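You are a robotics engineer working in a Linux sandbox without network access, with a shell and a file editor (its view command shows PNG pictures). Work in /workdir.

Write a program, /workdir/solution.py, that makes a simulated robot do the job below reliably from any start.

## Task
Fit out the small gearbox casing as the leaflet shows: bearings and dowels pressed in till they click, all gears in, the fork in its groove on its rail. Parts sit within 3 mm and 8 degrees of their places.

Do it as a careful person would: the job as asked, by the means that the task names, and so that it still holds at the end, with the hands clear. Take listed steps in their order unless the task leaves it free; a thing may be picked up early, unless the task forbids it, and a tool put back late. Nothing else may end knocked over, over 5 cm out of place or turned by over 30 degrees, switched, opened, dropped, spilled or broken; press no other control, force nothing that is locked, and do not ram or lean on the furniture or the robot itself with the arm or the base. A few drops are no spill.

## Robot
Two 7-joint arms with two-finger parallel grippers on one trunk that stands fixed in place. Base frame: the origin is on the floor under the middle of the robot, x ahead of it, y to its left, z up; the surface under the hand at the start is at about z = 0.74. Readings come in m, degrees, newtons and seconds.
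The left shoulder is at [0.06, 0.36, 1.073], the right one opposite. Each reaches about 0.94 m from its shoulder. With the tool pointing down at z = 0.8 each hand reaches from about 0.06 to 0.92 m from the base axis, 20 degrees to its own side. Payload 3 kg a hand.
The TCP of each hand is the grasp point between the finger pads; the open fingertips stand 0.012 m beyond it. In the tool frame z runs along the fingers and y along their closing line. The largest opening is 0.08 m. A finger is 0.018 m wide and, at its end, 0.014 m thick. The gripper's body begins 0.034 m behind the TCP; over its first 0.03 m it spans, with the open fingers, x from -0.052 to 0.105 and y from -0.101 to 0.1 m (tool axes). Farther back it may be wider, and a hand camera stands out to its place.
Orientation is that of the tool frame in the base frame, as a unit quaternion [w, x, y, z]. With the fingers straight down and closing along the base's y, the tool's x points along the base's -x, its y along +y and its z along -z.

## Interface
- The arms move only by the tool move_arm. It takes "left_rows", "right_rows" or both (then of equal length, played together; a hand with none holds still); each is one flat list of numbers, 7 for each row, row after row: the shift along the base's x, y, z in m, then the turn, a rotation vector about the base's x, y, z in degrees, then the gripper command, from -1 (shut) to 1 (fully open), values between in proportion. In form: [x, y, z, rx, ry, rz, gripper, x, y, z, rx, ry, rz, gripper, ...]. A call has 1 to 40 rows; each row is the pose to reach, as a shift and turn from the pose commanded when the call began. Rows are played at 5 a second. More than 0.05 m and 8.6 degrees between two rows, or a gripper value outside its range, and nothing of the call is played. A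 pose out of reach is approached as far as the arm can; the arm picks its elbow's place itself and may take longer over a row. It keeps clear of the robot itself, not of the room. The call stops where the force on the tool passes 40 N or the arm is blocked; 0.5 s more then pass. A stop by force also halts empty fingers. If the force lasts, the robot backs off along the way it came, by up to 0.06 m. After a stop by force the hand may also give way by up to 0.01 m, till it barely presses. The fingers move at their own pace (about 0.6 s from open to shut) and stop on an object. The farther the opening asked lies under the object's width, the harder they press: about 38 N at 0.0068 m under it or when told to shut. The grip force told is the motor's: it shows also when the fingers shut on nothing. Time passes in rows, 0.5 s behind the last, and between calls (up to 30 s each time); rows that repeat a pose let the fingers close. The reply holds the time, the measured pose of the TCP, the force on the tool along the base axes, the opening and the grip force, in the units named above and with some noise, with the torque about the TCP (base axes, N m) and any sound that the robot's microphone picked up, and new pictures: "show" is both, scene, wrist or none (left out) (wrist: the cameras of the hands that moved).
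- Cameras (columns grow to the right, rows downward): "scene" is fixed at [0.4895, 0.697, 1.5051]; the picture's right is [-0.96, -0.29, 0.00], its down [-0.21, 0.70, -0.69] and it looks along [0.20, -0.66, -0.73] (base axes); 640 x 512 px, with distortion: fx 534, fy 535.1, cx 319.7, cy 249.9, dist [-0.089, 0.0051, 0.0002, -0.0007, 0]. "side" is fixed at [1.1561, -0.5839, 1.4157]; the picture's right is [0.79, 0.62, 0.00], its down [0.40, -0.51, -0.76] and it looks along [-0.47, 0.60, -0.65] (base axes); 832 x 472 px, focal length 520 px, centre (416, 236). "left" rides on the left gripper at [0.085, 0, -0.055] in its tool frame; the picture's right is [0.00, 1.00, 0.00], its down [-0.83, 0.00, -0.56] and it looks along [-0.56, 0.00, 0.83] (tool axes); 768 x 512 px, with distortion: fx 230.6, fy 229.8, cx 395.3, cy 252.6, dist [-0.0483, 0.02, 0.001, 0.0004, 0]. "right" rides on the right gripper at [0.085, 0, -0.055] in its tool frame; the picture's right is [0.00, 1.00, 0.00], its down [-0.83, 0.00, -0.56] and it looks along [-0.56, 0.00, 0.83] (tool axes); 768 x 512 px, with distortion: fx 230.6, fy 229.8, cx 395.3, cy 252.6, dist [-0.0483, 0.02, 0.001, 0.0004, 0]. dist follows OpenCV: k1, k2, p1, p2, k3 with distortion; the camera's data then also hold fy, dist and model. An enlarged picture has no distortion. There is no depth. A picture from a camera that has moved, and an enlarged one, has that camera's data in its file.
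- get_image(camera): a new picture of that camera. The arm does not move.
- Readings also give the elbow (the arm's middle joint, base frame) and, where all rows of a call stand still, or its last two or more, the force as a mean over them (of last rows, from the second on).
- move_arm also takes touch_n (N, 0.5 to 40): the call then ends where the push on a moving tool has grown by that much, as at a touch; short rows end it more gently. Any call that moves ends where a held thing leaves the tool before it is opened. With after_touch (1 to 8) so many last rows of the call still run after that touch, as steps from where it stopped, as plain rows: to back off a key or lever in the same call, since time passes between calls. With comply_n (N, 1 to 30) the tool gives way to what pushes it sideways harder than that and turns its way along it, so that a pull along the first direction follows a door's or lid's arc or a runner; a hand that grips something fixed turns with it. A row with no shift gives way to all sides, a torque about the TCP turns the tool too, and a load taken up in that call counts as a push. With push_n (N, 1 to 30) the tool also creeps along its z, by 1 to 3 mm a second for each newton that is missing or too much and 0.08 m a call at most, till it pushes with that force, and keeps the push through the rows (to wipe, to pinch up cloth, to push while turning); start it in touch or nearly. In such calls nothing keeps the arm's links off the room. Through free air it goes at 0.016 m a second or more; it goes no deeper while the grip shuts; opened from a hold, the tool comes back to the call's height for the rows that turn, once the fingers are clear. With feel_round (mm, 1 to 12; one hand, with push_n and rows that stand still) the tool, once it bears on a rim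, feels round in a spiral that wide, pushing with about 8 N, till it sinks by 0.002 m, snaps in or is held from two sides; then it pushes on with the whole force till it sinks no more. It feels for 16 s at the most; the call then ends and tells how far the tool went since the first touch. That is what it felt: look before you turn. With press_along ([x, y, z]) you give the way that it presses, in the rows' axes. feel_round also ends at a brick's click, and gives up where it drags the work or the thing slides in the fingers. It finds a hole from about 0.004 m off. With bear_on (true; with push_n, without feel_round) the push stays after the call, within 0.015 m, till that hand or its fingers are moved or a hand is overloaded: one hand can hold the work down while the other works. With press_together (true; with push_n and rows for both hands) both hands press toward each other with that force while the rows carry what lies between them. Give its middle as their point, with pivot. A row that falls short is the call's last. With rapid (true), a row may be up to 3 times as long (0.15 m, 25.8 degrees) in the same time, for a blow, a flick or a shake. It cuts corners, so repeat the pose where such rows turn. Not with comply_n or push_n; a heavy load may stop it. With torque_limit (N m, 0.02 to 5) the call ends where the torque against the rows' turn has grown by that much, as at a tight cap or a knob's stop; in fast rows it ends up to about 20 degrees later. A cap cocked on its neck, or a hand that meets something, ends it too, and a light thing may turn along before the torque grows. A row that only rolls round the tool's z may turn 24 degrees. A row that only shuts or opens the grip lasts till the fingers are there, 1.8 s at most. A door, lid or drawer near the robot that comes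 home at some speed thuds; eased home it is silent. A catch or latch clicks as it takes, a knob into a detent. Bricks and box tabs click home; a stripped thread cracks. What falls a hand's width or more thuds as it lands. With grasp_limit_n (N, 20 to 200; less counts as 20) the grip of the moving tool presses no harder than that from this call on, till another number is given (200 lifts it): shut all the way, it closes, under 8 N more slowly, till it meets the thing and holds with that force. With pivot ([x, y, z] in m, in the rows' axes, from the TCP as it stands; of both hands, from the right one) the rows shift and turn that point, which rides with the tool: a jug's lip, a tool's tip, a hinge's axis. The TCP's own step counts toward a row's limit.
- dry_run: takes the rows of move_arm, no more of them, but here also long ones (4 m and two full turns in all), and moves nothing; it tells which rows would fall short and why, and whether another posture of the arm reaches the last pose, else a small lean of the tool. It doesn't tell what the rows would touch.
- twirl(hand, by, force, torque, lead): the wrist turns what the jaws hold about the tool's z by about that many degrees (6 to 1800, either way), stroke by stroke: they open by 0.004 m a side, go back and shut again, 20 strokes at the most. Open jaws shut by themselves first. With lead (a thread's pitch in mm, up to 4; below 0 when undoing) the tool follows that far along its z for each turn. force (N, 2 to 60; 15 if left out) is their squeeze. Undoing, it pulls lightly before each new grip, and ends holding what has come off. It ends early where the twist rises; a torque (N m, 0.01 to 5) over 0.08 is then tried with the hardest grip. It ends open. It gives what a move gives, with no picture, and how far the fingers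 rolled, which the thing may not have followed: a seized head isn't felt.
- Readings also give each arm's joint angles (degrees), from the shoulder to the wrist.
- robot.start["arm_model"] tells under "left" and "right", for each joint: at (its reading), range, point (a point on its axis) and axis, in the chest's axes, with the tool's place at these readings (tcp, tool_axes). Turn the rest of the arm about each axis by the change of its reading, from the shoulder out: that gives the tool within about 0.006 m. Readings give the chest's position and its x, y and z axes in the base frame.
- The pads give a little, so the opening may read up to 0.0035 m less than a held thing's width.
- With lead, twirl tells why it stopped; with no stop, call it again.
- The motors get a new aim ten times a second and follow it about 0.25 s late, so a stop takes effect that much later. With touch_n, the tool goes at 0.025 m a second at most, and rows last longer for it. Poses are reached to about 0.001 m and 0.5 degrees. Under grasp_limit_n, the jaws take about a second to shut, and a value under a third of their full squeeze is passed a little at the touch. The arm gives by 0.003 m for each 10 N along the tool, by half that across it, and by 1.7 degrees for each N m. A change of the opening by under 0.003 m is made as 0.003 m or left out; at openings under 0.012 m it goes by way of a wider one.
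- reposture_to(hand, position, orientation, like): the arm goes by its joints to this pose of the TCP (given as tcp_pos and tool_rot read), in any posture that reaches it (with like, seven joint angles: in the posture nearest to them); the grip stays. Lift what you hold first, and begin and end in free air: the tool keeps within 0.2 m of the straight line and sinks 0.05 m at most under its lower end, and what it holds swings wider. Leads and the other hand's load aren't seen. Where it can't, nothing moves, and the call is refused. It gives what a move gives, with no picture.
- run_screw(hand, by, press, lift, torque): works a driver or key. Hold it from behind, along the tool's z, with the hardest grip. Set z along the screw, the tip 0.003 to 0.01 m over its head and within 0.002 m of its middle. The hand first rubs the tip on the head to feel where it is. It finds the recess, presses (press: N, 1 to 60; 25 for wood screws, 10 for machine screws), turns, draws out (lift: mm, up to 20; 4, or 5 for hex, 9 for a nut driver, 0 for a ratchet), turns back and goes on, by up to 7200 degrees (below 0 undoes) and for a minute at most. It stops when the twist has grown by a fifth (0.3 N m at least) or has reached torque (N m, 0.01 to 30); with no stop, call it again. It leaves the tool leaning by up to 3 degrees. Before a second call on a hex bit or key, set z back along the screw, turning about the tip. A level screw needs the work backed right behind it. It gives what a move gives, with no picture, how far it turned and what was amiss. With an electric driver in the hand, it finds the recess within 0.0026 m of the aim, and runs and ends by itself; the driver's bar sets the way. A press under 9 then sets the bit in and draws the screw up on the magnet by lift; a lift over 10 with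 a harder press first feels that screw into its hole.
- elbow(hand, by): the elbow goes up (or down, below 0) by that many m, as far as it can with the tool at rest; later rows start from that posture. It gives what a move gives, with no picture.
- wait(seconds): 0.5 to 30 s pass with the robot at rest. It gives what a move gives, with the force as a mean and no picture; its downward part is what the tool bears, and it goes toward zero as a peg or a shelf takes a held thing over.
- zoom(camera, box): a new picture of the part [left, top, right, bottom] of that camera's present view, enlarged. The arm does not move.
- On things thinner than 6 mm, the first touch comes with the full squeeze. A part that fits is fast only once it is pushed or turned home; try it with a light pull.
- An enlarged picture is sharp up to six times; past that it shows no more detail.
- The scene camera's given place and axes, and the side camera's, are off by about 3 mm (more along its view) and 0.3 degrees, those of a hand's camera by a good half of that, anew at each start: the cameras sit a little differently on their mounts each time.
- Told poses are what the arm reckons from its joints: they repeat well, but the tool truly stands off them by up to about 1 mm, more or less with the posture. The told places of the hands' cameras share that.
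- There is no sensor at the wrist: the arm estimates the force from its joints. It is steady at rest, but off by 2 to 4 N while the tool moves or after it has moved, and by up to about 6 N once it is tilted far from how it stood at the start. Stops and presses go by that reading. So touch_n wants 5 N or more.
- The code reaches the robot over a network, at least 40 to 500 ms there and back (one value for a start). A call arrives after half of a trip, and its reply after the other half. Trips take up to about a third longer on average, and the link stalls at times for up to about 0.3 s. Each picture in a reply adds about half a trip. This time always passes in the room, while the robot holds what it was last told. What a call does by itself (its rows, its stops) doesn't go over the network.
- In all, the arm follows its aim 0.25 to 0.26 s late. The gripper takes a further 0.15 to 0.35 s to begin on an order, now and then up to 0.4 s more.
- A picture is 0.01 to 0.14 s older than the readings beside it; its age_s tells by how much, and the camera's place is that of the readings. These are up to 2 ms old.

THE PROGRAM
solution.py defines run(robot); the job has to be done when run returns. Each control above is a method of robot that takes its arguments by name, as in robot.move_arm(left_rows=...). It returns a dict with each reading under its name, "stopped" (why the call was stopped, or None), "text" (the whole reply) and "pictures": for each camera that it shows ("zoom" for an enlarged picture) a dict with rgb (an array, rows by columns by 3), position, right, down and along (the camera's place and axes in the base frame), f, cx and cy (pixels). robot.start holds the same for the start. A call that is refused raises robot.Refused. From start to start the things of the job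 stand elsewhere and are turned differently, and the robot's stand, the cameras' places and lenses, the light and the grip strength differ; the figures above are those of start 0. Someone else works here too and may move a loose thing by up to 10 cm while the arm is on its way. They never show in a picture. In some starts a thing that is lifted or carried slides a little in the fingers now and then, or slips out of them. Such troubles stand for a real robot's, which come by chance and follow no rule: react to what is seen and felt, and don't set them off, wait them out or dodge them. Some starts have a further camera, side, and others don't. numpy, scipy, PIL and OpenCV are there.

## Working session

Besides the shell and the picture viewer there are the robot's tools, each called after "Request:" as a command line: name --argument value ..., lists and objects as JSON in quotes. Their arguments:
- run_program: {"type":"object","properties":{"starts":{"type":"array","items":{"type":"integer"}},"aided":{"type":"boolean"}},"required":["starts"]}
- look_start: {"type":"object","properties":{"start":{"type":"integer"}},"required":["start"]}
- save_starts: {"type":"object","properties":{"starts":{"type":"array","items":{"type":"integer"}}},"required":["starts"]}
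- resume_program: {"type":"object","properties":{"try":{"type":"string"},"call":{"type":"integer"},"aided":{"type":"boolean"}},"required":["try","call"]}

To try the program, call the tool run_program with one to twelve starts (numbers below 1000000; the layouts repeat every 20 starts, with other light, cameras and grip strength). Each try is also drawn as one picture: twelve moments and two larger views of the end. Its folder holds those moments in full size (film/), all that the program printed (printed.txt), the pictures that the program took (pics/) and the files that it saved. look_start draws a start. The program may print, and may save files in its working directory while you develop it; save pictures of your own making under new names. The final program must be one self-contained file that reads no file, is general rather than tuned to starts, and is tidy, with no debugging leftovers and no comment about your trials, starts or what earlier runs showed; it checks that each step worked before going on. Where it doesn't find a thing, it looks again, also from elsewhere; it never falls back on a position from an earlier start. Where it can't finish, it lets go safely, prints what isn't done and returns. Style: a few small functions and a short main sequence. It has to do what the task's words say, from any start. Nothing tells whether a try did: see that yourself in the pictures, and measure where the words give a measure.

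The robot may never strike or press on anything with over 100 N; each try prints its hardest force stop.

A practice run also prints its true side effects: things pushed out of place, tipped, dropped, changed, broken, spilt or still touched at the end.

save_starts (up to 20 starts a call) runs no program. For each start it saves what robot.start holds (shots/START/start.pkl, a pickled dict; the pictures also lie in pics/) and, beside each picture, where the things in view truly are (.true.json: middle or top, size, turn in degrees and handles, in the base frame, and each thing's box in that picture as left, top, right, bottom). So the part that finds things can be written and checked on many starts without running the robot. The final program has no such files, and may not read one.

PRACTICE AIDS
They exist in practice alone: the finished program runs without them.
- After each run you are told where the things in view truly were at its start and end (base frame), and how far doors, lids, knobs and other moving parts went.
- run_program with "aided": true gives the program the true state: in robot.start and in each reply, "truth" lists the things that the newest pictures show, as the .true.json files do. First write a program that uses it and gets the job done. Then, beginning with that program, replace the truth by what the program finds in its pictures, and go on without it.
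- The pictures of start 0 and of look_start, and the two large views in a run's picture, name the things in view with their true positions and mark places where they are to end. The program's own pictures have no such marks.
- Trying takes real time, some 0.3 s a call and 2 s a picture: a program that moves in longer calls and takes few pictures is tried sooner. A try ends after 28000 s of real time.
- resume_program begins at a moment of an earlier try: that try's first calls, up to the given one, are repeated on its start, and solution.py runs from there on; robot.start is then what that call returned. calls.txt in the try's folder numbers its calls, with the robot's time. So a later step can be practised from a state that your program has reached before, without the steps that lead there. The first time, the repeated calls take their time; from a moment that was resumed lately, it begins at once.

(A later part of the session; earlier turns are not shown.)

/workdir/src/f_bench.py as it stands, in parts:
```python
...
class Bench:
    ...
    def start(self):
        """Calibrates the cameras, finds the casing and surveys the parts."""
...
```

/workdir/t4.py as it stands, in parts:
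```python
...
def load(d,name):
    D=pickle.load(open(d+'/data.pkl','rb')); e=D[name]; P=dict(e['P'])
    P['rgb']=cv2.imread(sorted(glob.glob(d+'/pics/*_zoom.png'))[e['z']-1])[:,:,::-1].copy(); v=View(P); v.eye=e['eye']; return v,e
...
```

```bash
cd /workdir; cat src/g_work.py src/h_main.py src/z_debug.py
```

```text
HOVER = 42
FORK_HEIGHTS = (1.6, 0.6, 2.8)


def best_plan(bench, part, seat, arms):
    """The best way to the seat, or else to a place where the part can be taken anew; None if there is neither."""
    ways = list(pinches(bench.relief(part), part))
    others = [other for other in bench.loose if other is not part]
    relief = Relief(bench.casing, others + bench.fitted)
    stands = [s for s in STANDS if s.kind is part.kind and s.at != seat.at
              and all(apart(p.middle, bench.casing(s.entry)) > 25 for p in bench.loose)]
    options = list(plans(arms, ways, relief, bench.casing, [seat] + stands))
    if not options and part.kind.flat:
        x, y, z = bench.casing.inv()(relief.free_spot(part.middle))
        options = plans(arms, ways, relief, bench.casing, [Seat('board', part.kind, (x, y), z, z + 18)])
    plan = min(options, key=lambda plan: plan.cost + 1.5 * (plan.seat != seat), default=None)
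    note_plan(bench, plan)  #D
    return plan


def grasp(bench, arm, tool):
    """Goes down to a pose with the fingers set and shuts them."""
    bench.travel(arm, tool.raised(20))
    if not arm.lower(tool, step=4):
        raise Trouble('the fingers met something on the way down')
    arm.set_opening(0)


def let_go(arm):
    """Opens the fingers just enough and lifts them clear."""
    arm.plan = None
    if arm.opening == 0:
        arm.set_opening(min(round(arm.width) + FINGER_PLAY + 1, 80))
    clear = arm.pose.raised(HOVER)
    if not arm.move(clear, step=15):
        arm.move(clear, step=15)


def top_grips(relief, dowel, width):
    """Costs and tool poses that pinch a lying dowel from above, across that width."""
    by_ends = width > DOWEL.width
    heading = np.degrees(np.arctan2(*dowel.pose.axis[1::-1])) + 90 * by_ends
    for flip, skew, side in itertools.product((0, 180), np.linspace(-1, 1, 9), np.linspace(-1, 1, 7)):
        rot = turn((heading + flip + 20 * skew) * UP) @ DOWN
        tool = Pose(dowel.middle + side * (6 if by_ends else 11) * rot[:, 0] + (7 + TIP_GAP) * UP, rot)
        lift = np.clip(0.3 - relief.gap(tool, hand_points(width + 8), 1), 0, 2)
        yield skew ** 2 + side ** 2 + lift / 2, tool.raised(lift)


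def pull_clear(bench, arm, dowel):
    """Takes a lying dowel by its sides or its ends and lays it where there is room."""
    relief, middle = bench.relief(dowel), dowel.middle
    width = min(DOWEL.width, 22, key=lambda width: min(
        cost + relief.crowding(tool, width + 8) for cost, tool in top_grips(relief, dowel, width)))
    arm, tool = bench.go_to_best(top_grips(relief, dowel, width), [arm], width + 8, HOVER, dowel)
    note('pull clear by', width)  #D
    grasp(bench, arm, tool)
    if abs(arm.width - width) > 3:
        raise Trouble('the fingers missed the dowel')
    bench.loose.remove(dowel)
    arm.plan = Plan(0, arm, DOWEL, tool, tool.inv() * dowel.pose, None, None)
    shift = relief.free_spot(middle) + 5.2 * UP - middle
    bench.travel(arm, tool.shifted(shift).raised(10), arm.plan.hold(DOWEL.shape.skin))
    arm.lower(tool.shifted(shift))
    let_go(arm)
    bench.loose.append(Part(DOWEL, dowel.pose.shifted(shift)))


def cramped(bench, part, plan):
    """Whether it is a lying dowel that the fingers cannot take well where it lies."""
    if part.kind is not DOWEL or part.pose.tilt < 60:
        return False
    relief = bench.relief(part)
    poor = plan is None or contact(DOWEL, plan.hold) < 7 or relief.crowding(plan.pick, DOWEL.width + FINGER_PLAY) > 1
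    return poor and np.linalg.norm(relief.free_spot(part.middle) - part.middle) > 12


def pick(bench, seat, looker, view, part):
    """Grips a part for the seat; gives the arm that holds it, or None if the part had to be moved first."""
    kind, plan = part.kind, best_plan(bench, part, seat, bench.arms)
    if cramped(bench, part, plan):
        tools = [(0, Pose(part.middle + 50 * UP, turn(yaw * UP) @ DOWN)) for yaw in range(0, 360, 30)]
        arm, _ = bench.go_to_best(tools, [looker], opening=30)
        bench.look_close(arm, part, [view] if arm is looker else [])
        return pull_clear(bench, arm, part)
    views = {looker: [view]}
    for _ in range(3):
        if plan:
            arm, expected, plan.arm.opening = plan.arm, part.pose, kind.width + FINGER_PLAY
            bench.travel(arm, plan.pick.raised(HOVER))
            views[arm] = [bench.look_close(arm, part, views.get(arm, []))]
            plan = best_plan(bench, part, seat, [arm])
            if np.linalg.norm(part.pose(kind.shape.skin) - expected(kind.shape.skin), axis=1).max() < 9:
                break
    if not plan:
        bench.doubt(part)
        raise Trouble(f'there is no room to take the {kind.name}')
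    grasp(bench, arm, plan.pick)
    if not holds(arm, kind):
        bench.doubt(part)
        raise Trouble(f'the fingers missed the {kind.name}')
    bench.loose.remove(part)
    bench.ear.clicked = False
    arm.plan = plan._replace(hold=centred(arm.pose.inv() * plan.pick * plan.hold, kind))
    return arm


def holds(arm, kind):
    return abs(arm.width - (kind.width - 1)) < 2.5


def centred(hold, kind):
    """The part in the tool once the pads have pushed its axis into the plane between them."""
    point = (kind.grip - 6) * UP
    rot = turn(np.degrees(np.cross(hold.axis, unit(hold.axis * (1, 0, 1))))) @ hold.rot
    return Pose(hold(point) * (1, 0, 1) - rot @ point, rot)


def look_in_hand(arm):
    """Measures how the part sits in the fingers."""
    kind, hold = arm.plan.kind, arm.plan.hold
    if not holds(arm, kind):
        raise Trouble(f'the {kind.name} has slipped')
    view = arm.look((arm.pose * hold)(kind.shape.skin), margin=12)
    screens = [(hand_screen(round(arm.width)), arm.pose)]
    pivot = hold(hold.inv()(6 * UP) * UP)
    frame = arm.pose * Pose(pivot, np.c_[np.cross((0, 1, 0), hold.axis), (0, 1, 0), hold.axis])

    def fit_from(x=0, z=0, pitch=0, spin=0):
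        slide = Pose((x, 0, z), turn((0, pitch, 0)) @ turn(spin * UP))
        found, share = fit([view], kind.shape, frame * slide * frame.inv() * arm.pose * hold,
                           (0.6, 0.15, 0.8, 0.2, 1, 3), frame, screens)
        return found, share * (1 - abs(pitch) / 250)

    pose, quality = fit_from()
    if quality < 0.9 * kind.usual:
        most = max(24, 1000 / kind.size)
        slides = [*itertools.product((-2, 0, 2), range(-9, 7, 3), spaced(-most, most, 4.5))]
        if kind is FORK:
            slides += itertools.product([0], (-3, 0, 3), (-4, 0, 4), range(-25, 26, 5))
        pose, quality = max([(pose, 1.15 * quality), *itertools.starmap(fit_from, slides)], key=by_quality)
    note_hold(arm, kind, hold, pose, frame, quality)  #D
    show('hand', view, kind.shape, pose, screens)  #D
    arm.plan = arm.plan._replace(hold=arm.pose.inv() * pose)


def aim(bench, arm):
    """Measures the part in the hand and the casing around its seat."""
    look_in_hand(arm)
    bench.look_at_casing(arm, arm.plan.seat)


def home_pose(bench, arm):
    """The tool's pose with the part that it holds home."""
    return bench.casing * arm.plan.home * arm.plan.hold.inv()


def replan(bench, arm):
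    """Chooses anew how the part is turned in its seat, for the way it now sits in the fingers."""
    plan, options = arm.plan, []
    for cost, home in places(bench.relief(), bench.casing, plan.seat, plan.hold):
        tool = bench.casing * home * plan.hold.inv()
        options.append((cost + arm.rehearse([tool])[0][0] + arm.effort(tool), home))
    cost, home = min(options, key=lambda option: option[0], default=(np.inf, None))
    arm.plan = plan._replace(home=home if cost < 10 else None)
    note('replan', cost)  #D
    if arm.plan.home is None:
        raise Trouble(f'the {plan.kind.name} has turned too far in the fingers')


def line_up(bench, arm):
    """Brings the part to just over its seat, measuring on the way."""
    seat = arm.plan.seat
    over = (seat.mouth - seat.foot) * UP - FORK_RUN * (seat.kind is FORK) * bench.casing.rot[:, 1]
    for _ in range(3):
        held = arm.plan.hold
        bench.travel(arm, home_pose(bench, arm).shifted(over).raised(45), held(seat.kind.shape.skin))
        aim(bench, arm)
        if held.angle_to(arm.plan.hold) < 7:
            break
        replan(bench, arm)
    arm.go(home_pose(bench, arm).shifted(over).raised(45), step=10)
    if not arm.lower(home_pose(bench, arm).shifted(over).raised(10), step=5):
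        raise Trouble(f'the {seat.kind.name} met something over its seat')
    aim(bench, arm)


def sink(arm, goal):
    """Lowers a part into a hole, easing it in if it sticks and feeling round if it stands on the rim.

    Tells whether it went in.
    """
    def short():
        return arm.pose.pos[2] - goal.pos[2] > (3.9 if arm.plan.kind is DOWEL else 3.2)

    push = np.clip(7 + arm.force[2], 4, 11)
    if not arm.lower(goal) and not arm.let_slip():
        arm.push_down(push, wiggle=0.8)
    if short() and not arm.let_slip():
        arm.play([arm.pose] * 5, push_n=9, feel_round=3, press_along=[0, 0, -1])
    note('depth', arm.pose.pos - goal.pos)  #D
    return not short() and not arm.let_slip()


def insert(bench, arm):
    """Puts the part straight down into its seat, as far as the fingers can go with it."""
    seat, home = arm.plan.seat, home_pose(bench, arm)
    arm.go(home.raised(seat.mouth - seat.foot + 3), step=10)
    compare('over', bench, arm, seat.kind, arm.pose * arm.plan.hold)  #D
    if not sink(arm, home.raised(shortfall(bench.relief(), home, seat.kind))):
        raise Trouble(f'the {seat.kind.name} did not go in')


def slide_in(bench, arm, height):
    """Slides the fork sideways into its groove, that far over its place, and lowers it on the rail's boss."""
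    home = home_pose(bench, arm)
    level = home.raised(height)
    start = level.shifted(-FORK_RUN * bench.casing.rot[:, 1])
    arm.go(start.raised(12), step=10)
    if not arm.lower(start, step=4):
        raise Trouble('the fork met something beside its groove')
    if not arm.lower(level, step=1.2, touch=7) and not arm.at(level, 2.2):
        arm.move(start, step=4)
        raise Trouble('the fork did not go into its groove')
    arm.move(home.raised(0.6))


def deliver(bench, arm):
    """Gets the part that an arm holds into its seat, with a fresh start if it does not go in."""
    kind = arm.plan.kind
    for height in FORK_HEIGHTS:
        try:
            line_up(bench, arm)
            return slide_in(bench, arm, height) if kind is FORK else insert(bench, arm)
        except Trouble as trouble:
            note('!! again:', str(trouble))  #D
            if height == FORK_HEIGHTS[-1] or not holds(arm, kind) or arm.plan.home is None:
                raise trouble
            arm.move(arm.pose.raised(15), step=5)


def sits(bench, part, seat):
    """Whether a part, as it was seen, is in that seat."""
    middle = part.kind.core.mean(0) * UP
    for pose in [part.pose] + [flipped(part.kind, part.pose)] * part.kind.two_way:
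        off = seat.pose.inv() * bench.casing.inv() * pose
        x, y, z = off(middle) - middle
        if np.hypot(x, y) < 3 and -3 - seat.press < z < (min(seat.mouth - seat.foot - 1.2, 5) if seat.press else 3) and off.tilt < 7:
            return part.kind is not FORK or abs(off.yaw) < 12
    return False


def look_at_released(bench, arm, kind, pose):
    """The part that was let go at that pose, as it is seen now."""
    view, screens = arm.look(pose(kind.shape.skin)), bench.screens(arm)
    seen, quality = fit([view], kind.shape, pose, (1, 1, 2, 2, 2, 2), screens=screens, reaches=(1.8, 1.2, 0.7, 0.4))
    note('check', quality / kind.usual, seen(kind.core.mean(0)) - pose(kind.core.mean(0)), seen.tilt)  #D
    show('check', view, kind.shape, seen, screens)  #D
    compare('check', bench, arm, kind, seen)  #D
    return Part(kind, seen, quality / kind.usual)


def push_on(bench, seat):
    """Pushes on a seat's part with the shut fingers, harder till it clicks; gives how far it then stands proud."""
    top = bench.casing((*seat.at, seat.foot + seat.kind.shape.height + 1))
    tools = [(0, Pose(top + 12 * UP, turn(yaw * UP) @ DOWN)) for yaw in range(0, 360, 15)]
    arm, tool = bench.go_to_best(tools, opening=0, lift=12)
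    arm.lower(tool.raised(1.5), step=3)
    arm.push_down(18, rows=6)
    for wiggle in (0, 1.5):
        if not bench.ear.clicked:
            arm.push_down(30, wiggle=wiggle)
    proud = arm.pose.pos[2] - tool.pos[2] + seat.press
    note('press', proud, bench.ear.clicked)  #D
    arm.go(tool.raised(30))
    return proud


def press(bench, seat):
    """Presses a part home and checks by ear and by its height that it is."""
    proud = push_on(bench, seat)
    if not -2 < proud < 2 + seat.press * (not bench.ear.clicked):
        bench.filled.remove(seat)
        bench.drops.append(bench.part_in(seat))
        raise Trouble(f'the {seat.name} does not sit in its seat')
    if not bench.ear.clicked and proud > seat.press - 2:
        raise Trouble(f'the {seat.name} did not click')


def press_loosened(bench):
    """Presses on the bearings, through the shafts in them, while one is heard to have come loose."""
    stacks = {seat.at: seat for seat in bench.filled if any(seat.at == at for at, _ in RINGS)}
    for seat in reversed(stacks.values()):
        if bench.ear.loosened:
            bench.ear.clicked = False
            push_on(bench, seat)
    bench.ear.loosened = 0


def place(bench, arm):
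    """Delivers the part that an arm holds and lets go; gives the part as it is then seen."""
    deliver(bench, arm)
    plan, pushed_aside = arm.plan, apart(arm.pose.pos, home_pose(bench, arm).pos) > 1.5
    let_go(arm)
    if pushed_aside:
        bench.look_at_casing(arm, plan.seat)
    return look_at_released(bench, arm, plan.kind, bench.casing * plan.home)


def put_in(bench, seat):
    """One go at a seat: it ends with the part in it, or where it can be taken anew."""
    looker, view, part = bench.locate(seat)
    if not sits(bench, part, seat):
        arm = pick(bench, seat, looker, view, part)
        if arm is None:
            return
        part = place(bench, arm)
        bench.loose.append(Part(part.kind, part.pose, 1.5))
        if part.score < 0.65:
            return bench.drops.append(part)
    if sits(bench, part, seat):
        bench.loose = [other for other in bench.loose if np.linalg.norm(other.middle - part.middle) > 1]
        bench.filled.append(seat)


def put_back(bench, arm):
    """Sets the part that an arm holds down where it came from."""
    plan = arm.plan
    skin = plan.hold(plan.kind.shape.skin)
    arm.move(arm.pose.raised(10), step=5)
    bench.travel(arm, plan.pick.raised(HOVER), skin)
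    if not arm.lower(plan.pick, step=3) and arm.pose.pos[2] > plan.pick.pos[2] + 10:
        sink(arm, plan.pick)
    bench.loose.append(Part(plan.kind, arm.pose * plan.hold, 1.5))


def recover(bench):
    """Leaves both hands empty and clear after a step went wrong."""
    for arm in bench.arms:
        if arm.plan and not arm.let_slip():
            with contextlib.suppress(Trouble):
                put_back(bench, arm)
        if arm.let_slip():
            bench.drops.append(Part(arm.plan.kind, arm.pose * arm.plan.hold))
        if arm.pose.pos[2] < bench.casing.pos[2] + 200:
            let_go(arm)
        arm.plan = None


def fit_seat(bench, seat):
    """Tries till the seat has its part, pressed home where it has to be; tells whether it has."""
    bench.ear.clicked, bench.drops, bench.doubted = False, [], []
    for _ in range(10):
        note('=====', seat.name)  #D
        try:
            if seat not in bench.filled:
                put_in(bench, seat)
            if seat in bench.filled:
                if seat.press:
                    press(bench, seat)
                press_loosened(bench)
                return True
        except (Trouble, bench.refused) as trouble:
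            note('!!', str(trouble))  #D
            print(f'{seat.name}: {trouble}')
            recover(bench)
    return False


def run(robot):
    bench, left = Bench(robot), list(JOB)
    watch(bench, robot)  #D
    try:
        bench.start()
        while left and fit_seat(bench, left[0]):
            left.pop(0)
    except (Trouble, robot.Refused) as trouble:
        print(trouble)
    for arm in bench.arms:
        with contextlib.suppress(Trouble, robot.Refused):
            bench.travel(arm, arm.rest)
    print('Not done: ' + ', '.join(seat.name for seat in left) if left else 'All parts are fitted.')
    finish(bench)  #D


import pickle, time
DBG = dict(n=0, truth={}, t0=time.process_time(), clock=0)
TRUE_NAME = {'ring magnet': 'ring magnet', 'final drive wheel': 'final drive wheel', 'layshaft': 'two-gear layshaft', 'reverse gear': 'reverse gear', 'drive shaft': 'grooved drive shaft', 'selector fork': 'bronze selector fork', 'selector rail': 'selector rail', 'red bearing': 'red-sealed bearing', 'small bearing': 'small sealed bearing', 'dowel': 'locating dowel'}
LOG = open('log.txt', 'w', buffering=1)
def fmt(x):
    if isinstance(x, (str, bool, np.bool_)) or x is None: return str(x)
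    if np.ndim(x): return '(' + ' '.join('%.1f' % v if abs(v) > 5 else '%.2f' % v for v in x) + ')'
    return '%.2f' % x
def note(*a): LOG.write('%5.0f ' % DBG['clock'] + ' '.join(map(fmt, a)) + '\n')
class Spy:
    def __init__(s, robot): s.robot = robot
    def __getattr__(s, k):
        v = getattr(s.robot, k)
        if k not in ('move_arm', 'zoom'): return v
        def f(**kw):
            r = v(**kw); DBG['clock'] = r.get('clock', DBG['clock']); DBG['calls'] = DBG.get('calls', 0) + 1
            if k == 'zoom': DBG['truth'] = r.get('truth', []); DBG['pic'] = r['pictures']['zoom']; DBG['z'] = DBG.get('z', 0) + 1
            return r
        return f
def watch(bench, robot):
    DBG['bench'] = bench
    for a in bench.arms: a.robot = Spy(robot)
def log_play(arm, poses, options):
    r = arm.reply
    extra = [l[:150] for l in r['text'].split('\n') if not l.startswith(('clock', 'left_', 'right_', 'chest', 'right joints', 'left joints', 'stops so', 'truth', 'it sank'))]
    err = arm.told + np.median(arm.biases[-9:], 0) - poses[-1].pos
    DBG.setdefault('moves', []).append((DBG['clock'], arm.side, [pz(p) for p in poses], arm.angles, list(options)))
    if options or extra or np.abs(err).max() > 1.5:
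        note('   mv', arm.side[0], str(len(poses)), ','.join(options), 'at', arm.pose.pos, 'err', err, arm.pose.angle_to(poses[-1]), 'F', r[arm.side + '_ft_force'], 'w', arm.width, 'g', arm.squeeze, 'q', str([round(a) for a in arm.angles]).replace(' ', ''), ' | '.join(extra))
def overlay(view, E, im=None):
    im = view.rgb.copy() if im is None else im
    for u in view.project(E[:, :3]): cv2.circle(im, tuple((u * 16).astype(int).tolist()), 18, (0, 255, 0), -1, cv2.LINE_AA, 4)
    return im
def keep(tag, im, data):
    DBG['n'] += 1; name = 'd%03d_%s' % (DBG['n'], tag); cv2.imwrite(name + '.jpg', im[:, :, ::-1]); note('      pic', name, 'call', str(DBG['calls'] + 2))
    DBG.setdefault('data', {})[name] = dict(data, P={k: v for k, v in DBG['pic'].items() if k != 'rgb'}, z=DBG['z'], truth=DBG['truth'])
    pickle.dump(DBG['data'], open('data.pkl', 'wb'))
def pz(p): return (p.pos, p.rot)
def show(tag, view, shape, pose, screens):
    b = DBG['bench']
    keep(tag, overlay(view, view.visible(shape, pose, screens)), dict(pose=pz(pose), eye=view.eye, casing=pz(b.casing), width=[a.width for a in b.arms], tools=[pz(a.pose) for a in b.arms], hold=DBG.get('hold')))
def show_parts(bench, view, seen):
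    im = view.rgb.copy()
    for p in seen:
        overlay(view, view.visible(p.kind.shape, p.pose)[::2], im); u = view.project(p.middle).astype(int)
        cv2.putText(im, '%s %.2f' % (p.kind.name[:12], p.score), (int(u[0]) - 30, int(u[1]) - 25), 0, 0.45, (255, 255, 0), 1, cv2.LINE_AA)
    note('seen', '; '.join('%s %.2f %s t%.0f' % (p.kind.name, p.score, fmt(bench.casing.inv()(p.middle)), p.pose.tilt) for p in seen))
    keep('seen', im, dict(eye=view.eye, casing=pz(bench.casing)))
def compare(tag, bench, arm, kind, pose):
    c = pose([20, 0, 14] if kind is FORK else [0, 0, round(kind.shape.height + 0.6) / 2])
    T = [t for t in DBG['truth'] if t['name'] == TRUE_NAME[kind.name]]
    low = pose(kind.cloud); low = (low[:, 2] - ground(bench.casing, low)).min()
    msg = ['  ', tag, 'est', c, 'tilt', pose.tilt, 'low', low]
    if T and tag != 'over':
        t = min(T, key=lambda t: np.linalg.norm(np.array(t['centre']) * 1000 - c)); msg += ['est-true', c - np.array(t['centre']) * 1000, 'true tilt', t['tilt']]
    note(*msg)
def note_plan(bench, p):
    if p is None: return note('plan none')
    place = bench.casing * p.home * p.hold.inv()
    note('plan %.1f %s pick(y%.0f t%.0f) place(y%.0f t%.0f) -> %s contact %.1f' % (p.cost, p.arm.side[0], p.arm.coords(p.pick)[5], 180 - p.pick.tilt, p.arm.coords(place)[5], 180 - place.tilt, p.seat.name, contact(p.seat.kind, p.hold)))
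def note_hold(arm, kind, hold, pose, frame, quality):
    d = frame.inv() * pose * (arm.pose * hold).inv() * frame
    DBG['hold'] = (kind.name, pz(hold))
    note('hold', quality / kind.usual, 'shift', d.pos, 'rot', Rotation.from_matrix(d.rot).as_rotvec(degrees=True), 'w', arm.width)
    compare('hand', DBG['bench'], arm, kind, pose)
def finish(bench):
    pickle.dump(DBG['moves'], open('moves.pkl', 'wb'))
    print('fitted', len(bench.fitted), 'clock', DBG['clock'], 'cpu %.0f' % (time.process_time() - DBG['t0']), 'calls', DBG['calls'])
```

```bash
cd /workdir; sed -n 66,95p src/d_arm.py; cat show.sh; ls runs | tail -30; grep -n "=====\|!!" runs/021_start77/log.txt | tail -50
```

```text
        lean = unit(across) * np.degrees(np.arctan2(np.linalg.norm(across), -pose.axis[2]))
        yaw = Pose(rot=turn(-lean) @ pose.rot @ DOWN).yaw
        middle = self.middle_yaw(pose.pos)
        return np.array([*pose.pos, *lean[:2], middle + (yaw - middle + 180) % 360 - 180])

    def middle_yaw(self, pos):
        out = pos - self.shoulder
        return np.degrees(np.arctan2(out[..., 1], out[..., 0])) - 45 * self.sign

    def forward(self, angles):
        """The TCP, the tool's axes and the Jacobian for each row of joint angles."""
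        rot, pos, axes, points = np.tile(np.eye(3), (len(angles), 1, 1)), np.zeros(3), [], []
        for (axis, point), angle in zip(self.joints, (angles - self.zero).T):
            axes.append(rot @ axis)
            points.append(rot @ point + pos)
            rot = rot @ turn(np.outer(angle, axis))
            pos = points[-1] - rot @ point
        tcp = rot @ self.home.pos + pos
        return tcp, rot @ self.home.rot, np.dstack([np.cross(axes, tcp - points) / 300, axes]).transpose(1, 2, 0)

    def rehearse(self, goals, height=TABLE_Z + 180, starts=None, angles=None):
        """Works out the way up to a height, across and down to each goal, with the joints moving as little as may be.

        Gives each way's strain, which is 0 where the joints keep well off their limits and far over 1 out of reach, and
        the joint angles at its end.
        """
        first, last = np.broadcast_arrays(*(np.array([self.coords(p) for p in poses])
                                            for poses in (starts or [self.pose], goals)))
        angles = np.zeros((len(last), 7)) + (self.angles if angles is None else angles)
        up, across = (c + np.outer(np.maximum(height - c[:, 2], 0), np.eye(6)[2]) for c in (first, last))
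#!/bin/bash
grep -v " pic " runs/$1/log.txt | awk -v a=$2 -v b=$3 '$1>=a && $1<=b' | sed 's/  */ /g; s/the force on the tool changed by as much as was asked.*/touch/; s/; the commanded pose.*//; s/stopped in row/stop/; s/ g [0-9.]* q [^ ]*//; s/push_n,feel_round,press_along/FEEL/; s/the \(left\|right\) tool went since the first touch/went/' | cut -c1-${4:-200}
019_start52
019_start53
019_start54
019_start55
019_start56
019_start58
020_start50
020_start51
020_start54
020_start55
020_start60
020_start61
020_start63
020_start64
020_start66
020_start69
020_start77
020_start79
021_start77
021_start82
021_start84
021_start85
021_start87
021_start88
021_start92
021_start93
021_start95
021_start96
021_start97
021_start98
57:  120 ===== middle bearing
88:  161 ===== third bearing
122:  217 ===== ring magnet
148:  255 ===== final drive wheel
158:  276 !! again: the hand was stopped on its way
159:  276 !! the hand was stopped on its way
160:  279 ===== final drive wheel
189:  319 ===== layshaft
215:  351 ===== reverse gear
225:  373 !! again: the hand was stopped on its way
226:  373 !! the hand was stopped on its way
227:  377 ===== reverse gear
256:  422 ===== drive shaft
283:  461 ===== selector fork
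309:  522 ===== selector rail
337:  561 ===== far dowel
353:  592 !! again: the dowel met something over its seat
360:  601 !! again: the dowel met something over its seat
368:  611 !! again: the dowel met something over its seat
369:  611 !! the dowel met something over its seat
371:  631 ===== far dowel
386:  656 !! again: the dowel has turned too far in the fingers
387:  656 !! the dowel has turned too far in the fingers
389:  675 ===== far dowel
421:  741 !! the far dowel does not sit in its seat
422:  744 ===== far dowel
448:  783 ===== far dowel
463:  815 !! again: the dowel met something over its seat
471:  823 !! again: the dowel met something over its seat
479:  831 !! again: the dowel met something over its seat
480:  831 !! the dowel met something over its seat
483:  844 ===== far dowel
498:  868 !! again: the dowel met something over its seat
506:  876 !! again: the dowel met something over its seat
514:  884 !! again: the dowel met something over its seat
515:  884 !! the dowel met something over its seat
518:  897 ===== far dowel
533:  921 !! again: the dowel met something over its seat
541:  930 !! again: the dowel met something over its seat
549:  938 !! again: the dowel met something over its seat
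550:  938 !! the dowel met something over its seat
553:  951 ===== far dowel
568:  974 !! again: the dowel met something over its seat
576:  982 !! again: the dowel met something over its seat
584:  990 !! again: the dowel met something over its seat
585:  990 !! the dowel met something over its seat
588: 1004 ===== far dowel
592: 1006 !! there is no room to take the dowel
593: 1008 ===== far dowel
597: 1010 !! there is no room to take the dowel
```

```bash
cd /workdir; ./show.sh 021_start77 560 830 220; sed -n 337,450p runs/021_start77/log.txt | grep " pic " | awk '{printf "%s:%s:%s ", $1,$3,$5}'
```

```text
 561 check 1.20 (0.48 0.24 0.09) 0.32
 561 check est (724.5 -82.3 816.4) tilt 0.32 low 13.06 est-true (-0.54 -0.32 -0.57) true tilt 0.00
 561 ===== far dowel
 564 seen dowel 0.94 (-68.9 -274.7 23.9) t10
 564 plan 1.3 r pick(y8 t10) place(y210 t20) -> far dowel contact 12.0
 567 close dowel 0.85 (-0.20 0.24 -0.16) 7.74
 567 part est (655.2 -269.3 763.3) tilt 6.86 low -6.58 est-true (0.16 0.74 0.32) true tilt 0.00
 567 plan 1.4 r pick(y13 t13) place(y210 t20) -> far dowel contact 12.0
 572 mv r 6 touch_n at (654.3 -269.4 773.8) err (0.35 0.27 -0.10) 0.00 F (0.40 2.20 3.50) w 15.60 
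 584 hold 1.03 shift (-1.22 -0.05 0.81) rot (-0.03 6.4 0.41) w 8.90
 584 hand est (787.4 92.4 851.2) tilt 6.30 low 89.36 est-true (0.40 -0.62 1.23) true tilt 7.00
 584 refit (0.78 -0.62 0.26) 0.17 0.05 0.47
 589 mv r 2 at (784.3 89.5 860.8) err (-1.48 -0.77 0.05) 0.00 F (-0.70 -0.30 2.00) w 8.90 right hand out of reach, approached as far as the arm can: row 1 (row 1: the arm is stretched; short by 0.003 m and 0.0 degrees)
 592 mv r 9 touch_n at (782.9 89.2 830.6) err (-2.88 -1.07 4.85) 0.00 F (-0.60 -0.60 1.80) w 8.90 right hand out of reach, approached as far as the arm can: row 8 (row 8: the arm is stretched; short by 0.005 m and 0.0 de
 592 !! again: the dowel met something over its seat
 595 hold 1.08 shift (0.01 -0.00 -0.09) rot (0.00 0.06 0.00) w 8.90
 595 hand est (786.4 89.8 850.9) tilt 0.00 low 89.18 est-true (0.41 -0.17 0.87) true tilt 1.00
 595 refit (0.11 -0.36 -0.14) 0.21 0.11 0.55
 601 mv r 9 touch_n at (784.5 89.2 847.6) err (-1.42 -0.65 21.9) 0.00 F (-0.50 0.00 1.50) w 8.90 right hand out of reach, approached as far as the arm can: row 4 (row 4: the arm is stretched; short by 0.005 m and 0.0 deg
 601 !! again: the dowel met something over its seat
 606 hold 1.04 shift (0.01 0.06 -0.07) rot (0.03 0.04 0.00) w 8.90
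 606 hand est (786.3 89.9 850.4) tilt 0.00 low 88.87 est-true (0.26 -0.06 0.44) true tilt 1.00
 606 refit (-0.05 0.01 -0.39) 0.19 0.11 0.54
 608 mv r 2 at (784.1 89.0 859.9) err (-1.88 -0.71 -0.44) 0.00 F (0.90 -0.40 1.50) w 8.90 right hand out of reach, approached as far as the arm can: row 2 (row 2: the arm is stretched; short by 0.003 m and 0.0 degrees)
 611 mv r 9 touch_n at (784.8 88.6 852.0) err (-1.18 -1.11 26.7) 0.00 F (0.10 0.00 2.10) w 8.90 right hand out of reach, approached as far as the arm can: row 3 (row 3: the arm is stretched; short by 0.005 m and 0.0 degr
 611 !! again: the dowel met something over its seat
 611 !! the dowel met something over its seat
 628 mv r 15 touch_n at (654.3 -269.4 773.8) err (-0.02 0.39 0.17) 0.00 F (0.20 1.70 3.40) w 8.90 
 631 ===== far dowel
 633 seen dowel 0.93 (-70.7 -273.3 24.5) t11
 633 plan 1.7 r pick(y175 t10) place(y30 t20) -> far dowel contact 11.5
 641 close dowel 0.79 (0.07 -0.54 -0.08) 9.87
 641 part est (655.0 -269.3 763.2) tilt 8.53 low -6.53 est-true (0.05 -0.34 0.22) true tilt 0.00
 641 plan 1.3 r pick(y172 t12) place(y30 t20) -> far dowel contact 11.5
 646 mv r 6 touch_n at (654.1 -269.5 774.1) err (0.05 -0.50 0.17) 0.00 F (0.70 0.60 2.40) w 15.70 
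 656 hold 0.98 shift (-1.74 -0.02 0.46) rot (0.21 -10.9 1.66) w 9.00
 656 hand est (786.2 90.7 851.1) tilt 11.08 low 89.26 est-true (-2.81 -2.32 0.13) true tilt 9.00
 656 refit (-0.09 -0.09 0.06) 0.03 0.08 0.58
 656 replan 29.47
 656 !! again: the dowel has turned too far in the fingers
 656 !! the dowel has turned too far in the fingers
 672 mv r 15 touch_n at (654.1 -269.5 774.1) err (0.26 -0.80 0.17) 0.00 F (-0.20 2.50 1.80) w 9.00 
 675 ===== far dowel
 682 seen dowel 0.90 (-68.8 -273.6 22.9) t8
 682 plan 1.9 r pick(y178 t13) place(y30 t20) -> far dowel contact 10.0
 690 close dowel 1.06 (-0.25 -0.44 1.58) 1.19
 690 part est (654.3 -269.6 762.7) tilt 0.00 low -6.48 est-true (-1.69 -0.64 -0.29) true tilt 0.00
 690 plan 1.6 r pick(y180 t20) place(y30 t20) -> far dowel contact 11.0
 695 mv r 6 touch_n at (654.3 -269.6 774.2) err (-0.00 0.48 0.68) 0.00 F (0.80 2.70 2.80) w 16.40 
 705 hold 1.22 shift (-0.13 -0.03 -0.71) rot (-0.00 -0.28 0.03) w 8.90
 705 hand est (786.5 91.0 849.9) tilt 0.00 low 88.75 est-true (-0.49 -0.99 -0.05) true tilt 0.00
 705 refit (0.09 -0.03 0.09) 0.03 0.06 0.59
 710 mv r 8 touch_n at (786.9 90.5 827.7) err (-0.10 -0.16 0.25) 0.00 F (0.80 -2.90 1.70) w 8.90 
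 710 hold 1.16 shift (-0.04 -0.01 0.02) rot (-0.00 -0.22 0.00) w 8.90
 710 hand est (786.6 90.2 815.9) tilt 0.00 low 54.61 est-true (-0.41 -0.75 -0.06) true tilt 0.00
 710 refit (0.03 -0.09 0.07) -0.03 0.05 0.51
 713 over est (786.8 90.3 808.6) tilt 0.00 low 47.25
 715 mv r 6 touch_n at (787.3 90.7 815.3) err (0.34 0.25 3.03) 0.00 F (-2.00 -3.20 6.3) w 8.90 
 718 mv r 10 push_n,press_along at (787.4 91.0 814.3) err (0.10 0.30 -1.00) 0.00 F (-3.30 -2.90 8.2) w 8.80 
 718 depth (0.44 0.55 2.03)
 722 mv r 4 at (787.1 90.3 852.0) err (-0.30 -0.70 -4.30) 0.00 F (0.10 -1.00 0.70) w 15.80 
 722 check 0.71 (-0.25 0.07 -0.53) 0.15
 722 check est (786.6 90.4 799.1) tilt 0.15 low 37.71 est-true (-1.45 -1.61 -3.93) true tilt 3.00
 736 mv l 5 touch_n at (787.4 90.4 826.6) err (0.58 0.13 2.49) 0.00 F (-0.40 0.10 4.80) w 0.00 
 738 mv l 6 push_n,press_along at (787.6 89.9 821.4) err (0.20 -0.50 -5.2) 0.00 F (-1.00 -0.60 14.9) w 0.00 heard: snap
 738 press 2.09 True
 740 mv l 2 at (786.2 90.5 843.5) err (-0.62 0.23 -9.1) 0.00 F (0.70 1.10 0.10) w 0.00 
 741 !! the far dowel does not sit in its seat
 744 ===== far dowel
 753 seen dowel 1.10 (75.3 -240.6 15.2) t90
 753 plan 3.0 r pick(y10 t10) place(y-75 t80) -> near boss contact 9.0
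 756 close dowel 0.99 (-0.53 -0.11 1.37) 89.87
 756 part est (799.4 -236.0 755.9) tilt 90.00 low -0.28 est-true (-0.58 0.02 -1.08) true tilt 90.00
 756 plan 2.9 r pick(y10 t20) place(y-60 t70) -> near boss contact 8.0
 761 mv r 6 touch_n at (791.6 -237.3 766.4) err (-0.06 0.38 0.05) 0.00 F (0.60 -0.70 1.60) w 15.70 
 769 hold 1.03 shift (1.24 -0.02 -0.33) rot (-0.00 -0.07 -0.13) w 8.60
 769 hand est (670.2 -100.3 850.4) tilt 0.00 low 89.01 est-true (0.16 -0.28 0.37) true tilt 0.00
 769 refit (0.50 0.62 1.21) 0.04 0.25 0.48
 775 mv r 8 touch_n at (673.7 -106.8 824.1) err (0.71 -0.43 0.21) 0.00 F (-2.10 -1.70 3.40) w 8.60 
 775 hold 1.32 shift (0.12 -0.03 0.31) rot (0.00 0.10 -0.01) w 8.60
 775 hand est (669.8 -99.7 817.7) tilt 0.00 low 55.09 est-true (-0.17 -0.71 0.67) true tilt 0.00
 775 refit (-0.25 -0.27 0.04) 0.02 0.26 0.50
 778 over est (668.8 -99.1 809.8) tilt 0.00 low 47.25
 780 mv r 5 touch_n at (673.6 -106.8 810.9) err (0.16 0.10 1.42) 0.00 F (-1.70 -2.90 8.4) w 8.60 
 780 depth (0.16 0.10 1.42)
 783 check 0.53 (-0.05 -0.06 0.37) 0.59
 783 check est (668.8 -99.2 801.2) tilt 0.59 low 38.57 est-true (-2.20 -0.17 -1.79) true tilt 10.00
 783 ===== far dowel
 794 seen dowel 0.93 (-53.0 -102.6 65.1) t10
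 794 plan 0.8 l pick(y-11 t0) place(y-15 t10) -> far dowel contact 7.0
 799 close dowel 1.10 (0.25 -0.08 -0.64) 8.77
 799 part est (672.1 -97.7 804.6) tilt 8.85 low 41.36 est-true (1.14 1.31 1.59) true tilt 10.00
 799 plan 0.7 l pick(y3 t1) place(y0 t10) -> far dowel contact 7.0
 804 mv l 6 touch_n at (673.2 -97.6 819.1) err (-0.63 -0.41 -0.63) 0.00 F (-0.50 0.10 -0.70) w 15.60 
 810 hold 1.21 shift (0.01 -0.03 0.08) rot (-0.03 -0.26 -0.03) w 8.80
 810 hand est (786.9 90.3 851.6) tilt 0.21 low 88.99 est-true (0.87 1.26 1.62) true tilt 1.00
 810 refit (1.83 1.29 -0.15) 0.16 0.04 0.57
 815 mv l 8 touch_n at (787.3 91.6 834.8) err (-0.27 -0.44 3.71) 0.00 F (-0.60 2.40 4.80) w 8.80 
 815 !! again: the dowel met something over its seat
 817 mv l 4 at (786.9 92.1 846.1) err (-0.40 0.50 -3.70) 0.00 F (0.10 0.10 -1.60) w 8.80 
 818 hold 1.24 shift (-0.05 0.02 0.03) rot (0.00 -0.10 -0.00) w 8.80
 818 hand est (788.6 92.1 852.1) tilt 0.00 low 89.66 est-true (0.56 1.12 1.12) true tilt 1.00
 818 refit (-0.18 0.20 -0.10) 0.12 0.04 0.56
 823 mv l 8 touch_n at (788.5 92.0 834.5) err (1.05 -0.32 3.53) 0.00 F (-0.80 0.40 5.2) w 8.80 
 823 !! again: the dowel met something over its seat
 825 mv l 4 at (788.0 91.4 845.7) err (-0.50 -0.60 -3.80) 0.00 F (0.60 0.20 -1.60) w 8.80 
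 826 hold 1.15 shift (-0.07 0.10 0.06) rot (0.05 0.29 -0.07) w 8.80
 826 hand est (788.5 92.7 851.8) tilt 0.00 low 89.35 est-true (0.48 0.66 1.76) true tilt 2.00
 826 refit (0.33 -0.18 0.12) 0.13 0.04 0.56
564:d087_seen:297 567:d088_close:299 584:d089_hand:306 584:d090_casing:307 595:d091_hand:313 595:d092_casing:314 606:d093_hand:321 606:d094_casing:322 633:d095_seen:335 641:d096_close:338 656:d097_hand:344 656:d098_casing:345 682:d099_seen:354 690:d100_close:357 705:d101_hand:363 705:d102_casing:364 710:d103_hand:367 710:d104_casing:368 722:d105_check:374 753:d106_seen:386 756:d107_close:388 769:d108_hand:394 769:d109_casing:395 775:d110_hand:399 775:d111_casing:400 783:d112_check:405 794:d113_seen:409 
```

```bash
cd /workdir; grep -h "stretched" runs/02*/log.txt runs/019*/log.txt | sed 's/.*at (\([^)]*\)) err.* q \([^ ]*\) .*short by/\1 \2/' | cut -c1-120 | head -30; grep -c "stretched" runs/02*/log.txt runs/019*/log.txt | grep -v ":0"; python - <<'E'
import pickle,numpy as np
s=pickle.load(open('shots/0/start.pkl','rb'))
m=s['arm_model']['right']
print(m['range']); print(m['at'])
E
```

```text
681.9 49.1 808.3 [47,84,5,33,-69,97,-58] 0.0 m and 0.0 degrees) | the right tool went since the first touch: [-0.0008, 0
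784.3 89.5 860.8 [23,81,37,26,-39,64,-171] 0.003 m and 0.0 degrees)
782.9 89.2 830.6 [28,81,14,26,-16,60,-174] 0.005 m and 0.0 degrees)
784.5 89.2 847.6 [30,79,6,27,-7,60,-176] 0.005 m and 0.0 degrees)
784.1 89.0 859.9 [31,74,3,34,-4,58,-177] 0.003 m and 0.0 degrees)
784.8 88.6 852.0 [31,78,1,27,-1,61,-178] 0.005 m and 0.0 degrees)
784.9 89.8 844.3 [31,78,3,28,-4,59,-177] 0.005 m and 0.0 degrees)
785.1 90.2 861.4 [31,78,2,26,-3,62,-177] 0.003 m and 1.0 degrees)
784.4 90.1 852.2 [31,80,2,24,-3,62,-177] 0.005 m and 0.0 degrees)
runs/020_start54/log.txt:1
runs/021_start77/log.txt:5
runs/021_start97/log.txt:3
[[-164.0, 164.0], [-99.0, 99.0], [-164.0, 164.0], [6.0, 174.0], [-164.0, 164.0], [-33.0, 179.0], [-209.0, 119.0]]
[5.19, -3.4, 3.0, 118.08, 0.19, 65.3, 8.09]
```

```bash
cd /workdir; ./show.sh 021_start77 980 1100 220; grep -h " press " runs/02*/log.txt | awk '{print $3,$4}' | sort -n | awk '{a[NR]=$0} END{for(i=1;i<=6;i++)print a[i]; print "..."; for(i=NR-10;i<=NR;i++)print a[i]; print NR}'
```

```text
 982 mv l 8 touch_n at (784.8 96.1 835.4) err (0.73 -0.92 2.50) 0.00 F (-0.80 -0.40 3.10) w 8.60 
 982 !! again: the dowel met something over its seat
 984 mv l 4 at (784.8 96.7 848.1) err (0.00 0.60 -2.30) 0.00 F (-1.80 -0.30 -1.50) w 8.60 
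 986 hold 1.09 shift (-0.03 0.16 0.04) rot (0.02 -0.33 -0.04) w 8.60
 986 hand est (788.5 92.2 851.8) tilt 0.00 low 88.92 est-true (1.48 1.23 0.77) true tilt 1.00
 986 refit (0.06 0.20 -0.42) 0.24 0.19 0.51
 990 mv l 8 touch_n at (784.1 97.0 835.4) err (-0.18 -0.30 2.89) 0.00 F (-0.40 -1.50 4.30) w 8.60 
 990 !! again: the dowel met something over its seat
 990 !! the dowel met something over its seat
 992 mv l 3 at (784.2 97.1 842.2) err (0.10 0.10 -3.20) 0.00 F (0.10 -1.80 -0.50) w 8.60 
 1000 mv l 15 touch_n at (680.7 -98.0 820.2) err (-0.17 0.23 0.84) 0.00 F (2.50 0.20 -0.40) w 8.60 
 1004 ===== far dowel
 1006 seen dowel 1.01 (-52.4 -104.5 65.1) t50; dowel 0.89 (60.1 -102.5 24.6) t36
 1006 plan none
 1006 !! there is no room to take the dowel
 1008 ===== far dowel
 1010 seen dowel 0.90 (-52.6 -104.4 65.9) t50; dowel 0.71 (59.2 -100.5 23.8) t30
 1010 plan none
 1010 !! there is no room to take the dowel
-0.57 True
-0.42 True
-0.19 True
-0.18 True
-0.15 True
-0.13 True
...
1.24 True
1.28 True
1.30 True
1.32 True
1.34 True
1.34 True
1.39 True
1.48 True
1.51 True
1.73 True
2.09 True
116
```

```bash
cd /workdir; python - <<'E'
import glob,pickle,numpy as np
for d in sorted(glob.glob('runs/021*')+glob.glob('runs/020*')):
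    try: M=pickle.load(open(d+'/moves.pkl','rb'))
    except Exception as e: continue
    q=np.array([m[3] for m in M]); 
    i=np.argsort(q[:,3])[:1]
    print(d[5:], 'min q4', q[:,3].min(), 'n<50', (q[:,3]<50).sum(), 'n<40',(q[:,3]<40).sum(), [(M[k][0],M[k][1],M[k][2][-1][0].round()) for k in i])
E
grep -n "=====\|!!" runs/021_start85/log.txt | head -20
```

```text
020_start50 min q4 71.6 n<50 0 n<40 0 [(457.7, 'right', array([631.,   1., 813.]))]
020_start51 min q4 50.6 n<50 0 n<40 0 [(104.9, 'left', array([ 698., -107.,  891.]))]
020_start54 min q4 28.9 n<50 11 n<40 7 [(473.4, 'right', array([683.,  49., 813.]))]
020_start55 min q4 56.5 n<50 0 n<40 0 [(514.9, 'left', array([ 652., -148.,  930.]))]
020_start60 min q4 47.0 n<50 2 n<40 0 [(443.9, 'right', array([655., 161., 957.]))]
020_start61 min q4 59.8 n<50 0 n<40 0 [(74.9, 'right', array([506., 270., 947.]))]
020_start63 min q4 72.5 n<50 0 n<40 0 [(288.3, 'right', array([710.,   9., 878.]))]
020_start64 min q4 77.0 n<50 0 n<40 0 [(329.7, 'left', array([575., -20., 855.]))]
020_start66 min q4 67.2 n<50 0 n<40 0 [(34.2, 'right', array([581., 185., 985.]))]
020_start69 min q4 50.4 n<50 0 n<40 0 [(75.7, 'right', array([455., 320., 947.]))]
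020_start77 min q4 47.8 n<50 3 n<40 0 [(496.9, 'right', array([660., 149., 968.]))]
020_start79 min q4 69.7 n<50 0 n<40 0 [(44.8, 'right', array([482., 255., 985.]))]
021_start77 min q4 25.2 n<50 34 n<40 15 [(597.7, 'right', array([786.,  90., 861.]))]
021_start82 min q4 73.9 n<50 0 n<40 0 [(495.7, 'left', array([ 602., -149.,  929.]))]
021_start84 min q4 49.9 n<50 1 n<40 0 [(1024.5, 'right', array([654., 155., 947.]))]
021_start85 min q4 54.3 n<50 0 n<40 0 [(2555.1, 'left', array([ 556., -240.,  947.]))]
021_start87 min q4 33.9 n<50 18 n<40 5 [(447.3, 'right', array([732.,   1., 812.]))]
021_start88 min q4 63.7 n<50 0 n<40 0 [(501.1, 'left', array([ 563., -223.,  767.]))]
021_start92 min q4 73.4 n<50 0 n<40 0 [(94.4, 'left', array([661., -83., 890.]))]
021_start93 min q4 40.2 n<50 1 n<40 0 [(486.5, 'right', array([607., 221., 946.]))]
021_start95 min q4 56.2 n<50 0 n<40 0 [(561.6, 'left', array([ 653., -148.,  930.]))]
021_start96 min q4 73.7 n<50 0 n<40 0 [(508.8, 'left', array([ 602., -148.,  929.]))]
021_start97 min q4 21.9 n<50 25 n<40 15 [(447.0, 'right', array([786.,  91., 861.]))]
021_start98 min q4 55.3 n<50 0 n<40 0 [(80.0, 'left', array([724., -63., 890.]))]
18:   59 ===== red bearing
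49:  105 ===== middle bearing
82:  152 ===== third bearing
113:  199 ===== ring magnet
141:  228 ===== final drive wheel
167:  261 ===== layshaft
324:  829 !! no layshaft was found
325:  829 ===== layshaft
464: 1352 !! no layshaft was found
465: 1356 ===== layshaft
623: 1891 !! no layshaft was found
624: 1891 ===== layshaft
783: 2469 !! no layshaft was found
784: 2472 ===== layshaft
943: 3019 !! no layshaft was found
944: 3019 ===== layshaft
1118: 3660 !! no layshaft was found
1119: 3660 ===== layshaft
1292: 4295 !! no layshaft was found
1293: 4295 ===== layshaft
```

```bash
cd /workdir; sed -n 1,17p runs/021_start85/log.txt | cut -c1-300; sed -n 160,200p runs/021_start85/log.txt | cut -c1-250; ls runs/021_start85 | head -20;  ls runs/021_start85/film
```

```text
    0 calib left (0.38 -0.72 -1.51) (0.76 0.79)
    0 calib right (-1.37 1.16 1.23) (0.73 0.65)
    7 casing (623.3 55.6 739.3) 0.04 0.48
   12 refit (0.64 -0.42 0.55) 0.06 0.16 0.53
   12       pic d001_casing call 10
   20 seen small bearing 0.99 (-136.1 -194.9 21.0) t1; selector fork 0.95 (-22.0 -343.1 18.2) t1; small bearing 0.91 (-35.7 -203.4 20.5) t1; dowel 1.09 (-14.1 -280.8 15.5) t96
   20       pic d002_seen call 14
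   28 seen small bearing 1.02 (-34.8 -204.1 19.9) t3; small bearing 0.97 (-135.2 -195.5 22.1) t2; selector fork 0.90 (-21.1 -344.0 17.8) t1; reverse gear 0.93 (-118.9 -22.4 24.9) t2; ring magnet 0.97 (-108.9 -89.3 20.8) t4; selector rail 0.68 (-11.3 -272.2 15.4) t92; dowel 0.66 (-75.9 -241.5 16.1) t
   28       pic d003_seen call 17
   33 seen red bearing 0.93 (-130.8 66.0 23.1) t1; small bearing 0.99 (-134.7 -195.3 21.6) t2; small bearing 0.94 (-34.3 -204.5 20.2) t1; reverse gear 0.91 (-118.3 -22.4 24.9) t3; dowel 0.86 (-75.5 -240.9 17.1) t85; ring magnet 0.81 (-109.4 -88.9 26.5) t21
   33       pic d004_seen call 19
   38 seen final drive wheel 0.97 (-88.9 252.3 49.5) t0; red bearing 0.93 (-130.0 65.4 22.9) t2; reverse gear 0.91 (-117.6 -21.3 25.6) t0; layshaft 0.81 (83.1 173.0 63.4) t0; selector rail 0.85 (-93.4 161.5 100.4) t1
   38       pic d005_seen call 21
   50 seen final drive wheel 0.95 (-90.0 249.9 48.2) t0; drive shaft 0.83 (-73.0 343.6 74.6) t1; selector rail 0.85 (-94.6 158.8 99.5) t0; layshaft 0.70 (80.2 170.4 63.1) t1
   50       pic d006_seen call 25
   59 seen drive shaft 0.91 (-72.4 343.5 74.1) t0
   59       pic d007_seen call 27
  251       pic d041_casing call 142
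  255    over est (624.3 106.7 818.6) tilt 0.00 low 22.99
  258    mv l 12 touch_n at (623.8 106.7 828.3) err (0.32 0.18 0.42) 0.00 F (1.20 -0.20 -4.90) w 17.30 g 36.70 q [-10,39,36,110,-34,41,46] 
  258 depth (0.00 0.00 0.00)
  261 check 0.83 (0.36 0.27 -0.99) 0.63
  261       pic d042_check call 147
  261    check est (624.6 107.0 796.1) tilt 0.63 low 0.42 est-true (-0.39 0.04 -0.88) true tilt 0.00
  261 ===== layshaft
  264 seen 
  264       pic d043_seen call 149
  275 seen selector fork 0.95 (-22.4 -342.5 17.8) t1; dowel 0.96 (-76.6 -239.6 15.1) t91; dowel 0.68 (-14.0 -280.0 15.5) t90
  275       pic d044_seen call 153
  280 seen dowel 1.03 (-75.6 -240.5 15.4) t87; dowel 1.02 (-13.3 -281.1 14.5) t89
  280       pic d045_seen call 155
  283 seen selector rail 1.12 (-95.0 163.8 99.2) t0
  283       pic d046_seen call 157
  298 seen drive shaft 0.99 (-74.0 347.0 71.2) t0; selector rail 0.96 (-95.7 159.7 98.6) t1
  298       pic d047_seen call 162
  302 seen drive shaft 1.05 (-73.9 342.9 71.1) t1
  302       pic d048_seen call 164
  306 seen 
  306       pic d049_seen call 166
  319 seen selector fork 0.99 (-23.4 -342.8 15.2) t5; dowel 0.98 (-15.1 -280.6 14.2) t91
  319       pic d050_seen call 171
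  323 seen selector fork 0.98 (-22.5 -344.3 18.1) t1; dowel 0.77 (-14.2 -281.3 16.5) t99
  323       pic d051_seen call 174
  327 seen 
  327       pic d052_seen call 176
  338 seen layshaft 0.67 (148.8 163.9 29.6) t57
  338       pic d053_seen call 179
  343 seen 
  343       pic d054_seen call 181
  356 seen selector fork 0.97 (-22.6 -342.7 16.5) t3; dowel 0.99 (-76.6 -239.7 15.3) t84; dowel 0.69 (-14.0 -279.8 14.6) t88
  356       pic d055_seen call 185
  366 untwisted right (-17.7 -40.0 -0.80 162.7 -0.50 57.1 -18.1)
  375 seen dowel 1.03 (-13.4 -281.8 14.1) t88; dowel 1.01 (-75.4 -240.6 16.0) t85
  375       pic d056_seen call 191
  380 seen selector rail 1.06 (-94.2 163.1 100.2) t0
  380       pic d057_seen call 194
  396 seen drive shaft 1.01 (-74.2 347.6 70.6) t0; selector rail 0.94 (-95.9 159.7 98.5) t0
  396       pic d058_seen call 200
calls.txt
d001_casing.jpg
d002_seen.jpg
d003_seen.jpg
d004_seen.jpg
d005_seen.jpg
d006_seen.jpg
d007_seen.jpg
d008_seen.jpg
d009_close.jpg
d010_hand.jpg
d011_casing.jpg
d012_hand.jpg
d013_casing.jpg
d014_check.jpg
d015_seen.jpg
d016_close.jpg
d017_hand.jpg
d018_casing.jpg
d019_hand.jpg
00_0s.png
01_110s.png
02_292s.png
03_580s.png
04_988s.png
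05_1502s.png
06_2279s.png
07_2958s.png
08_3639s.png
09_4253s.png
10_5232s.png
11_6153s.png
```

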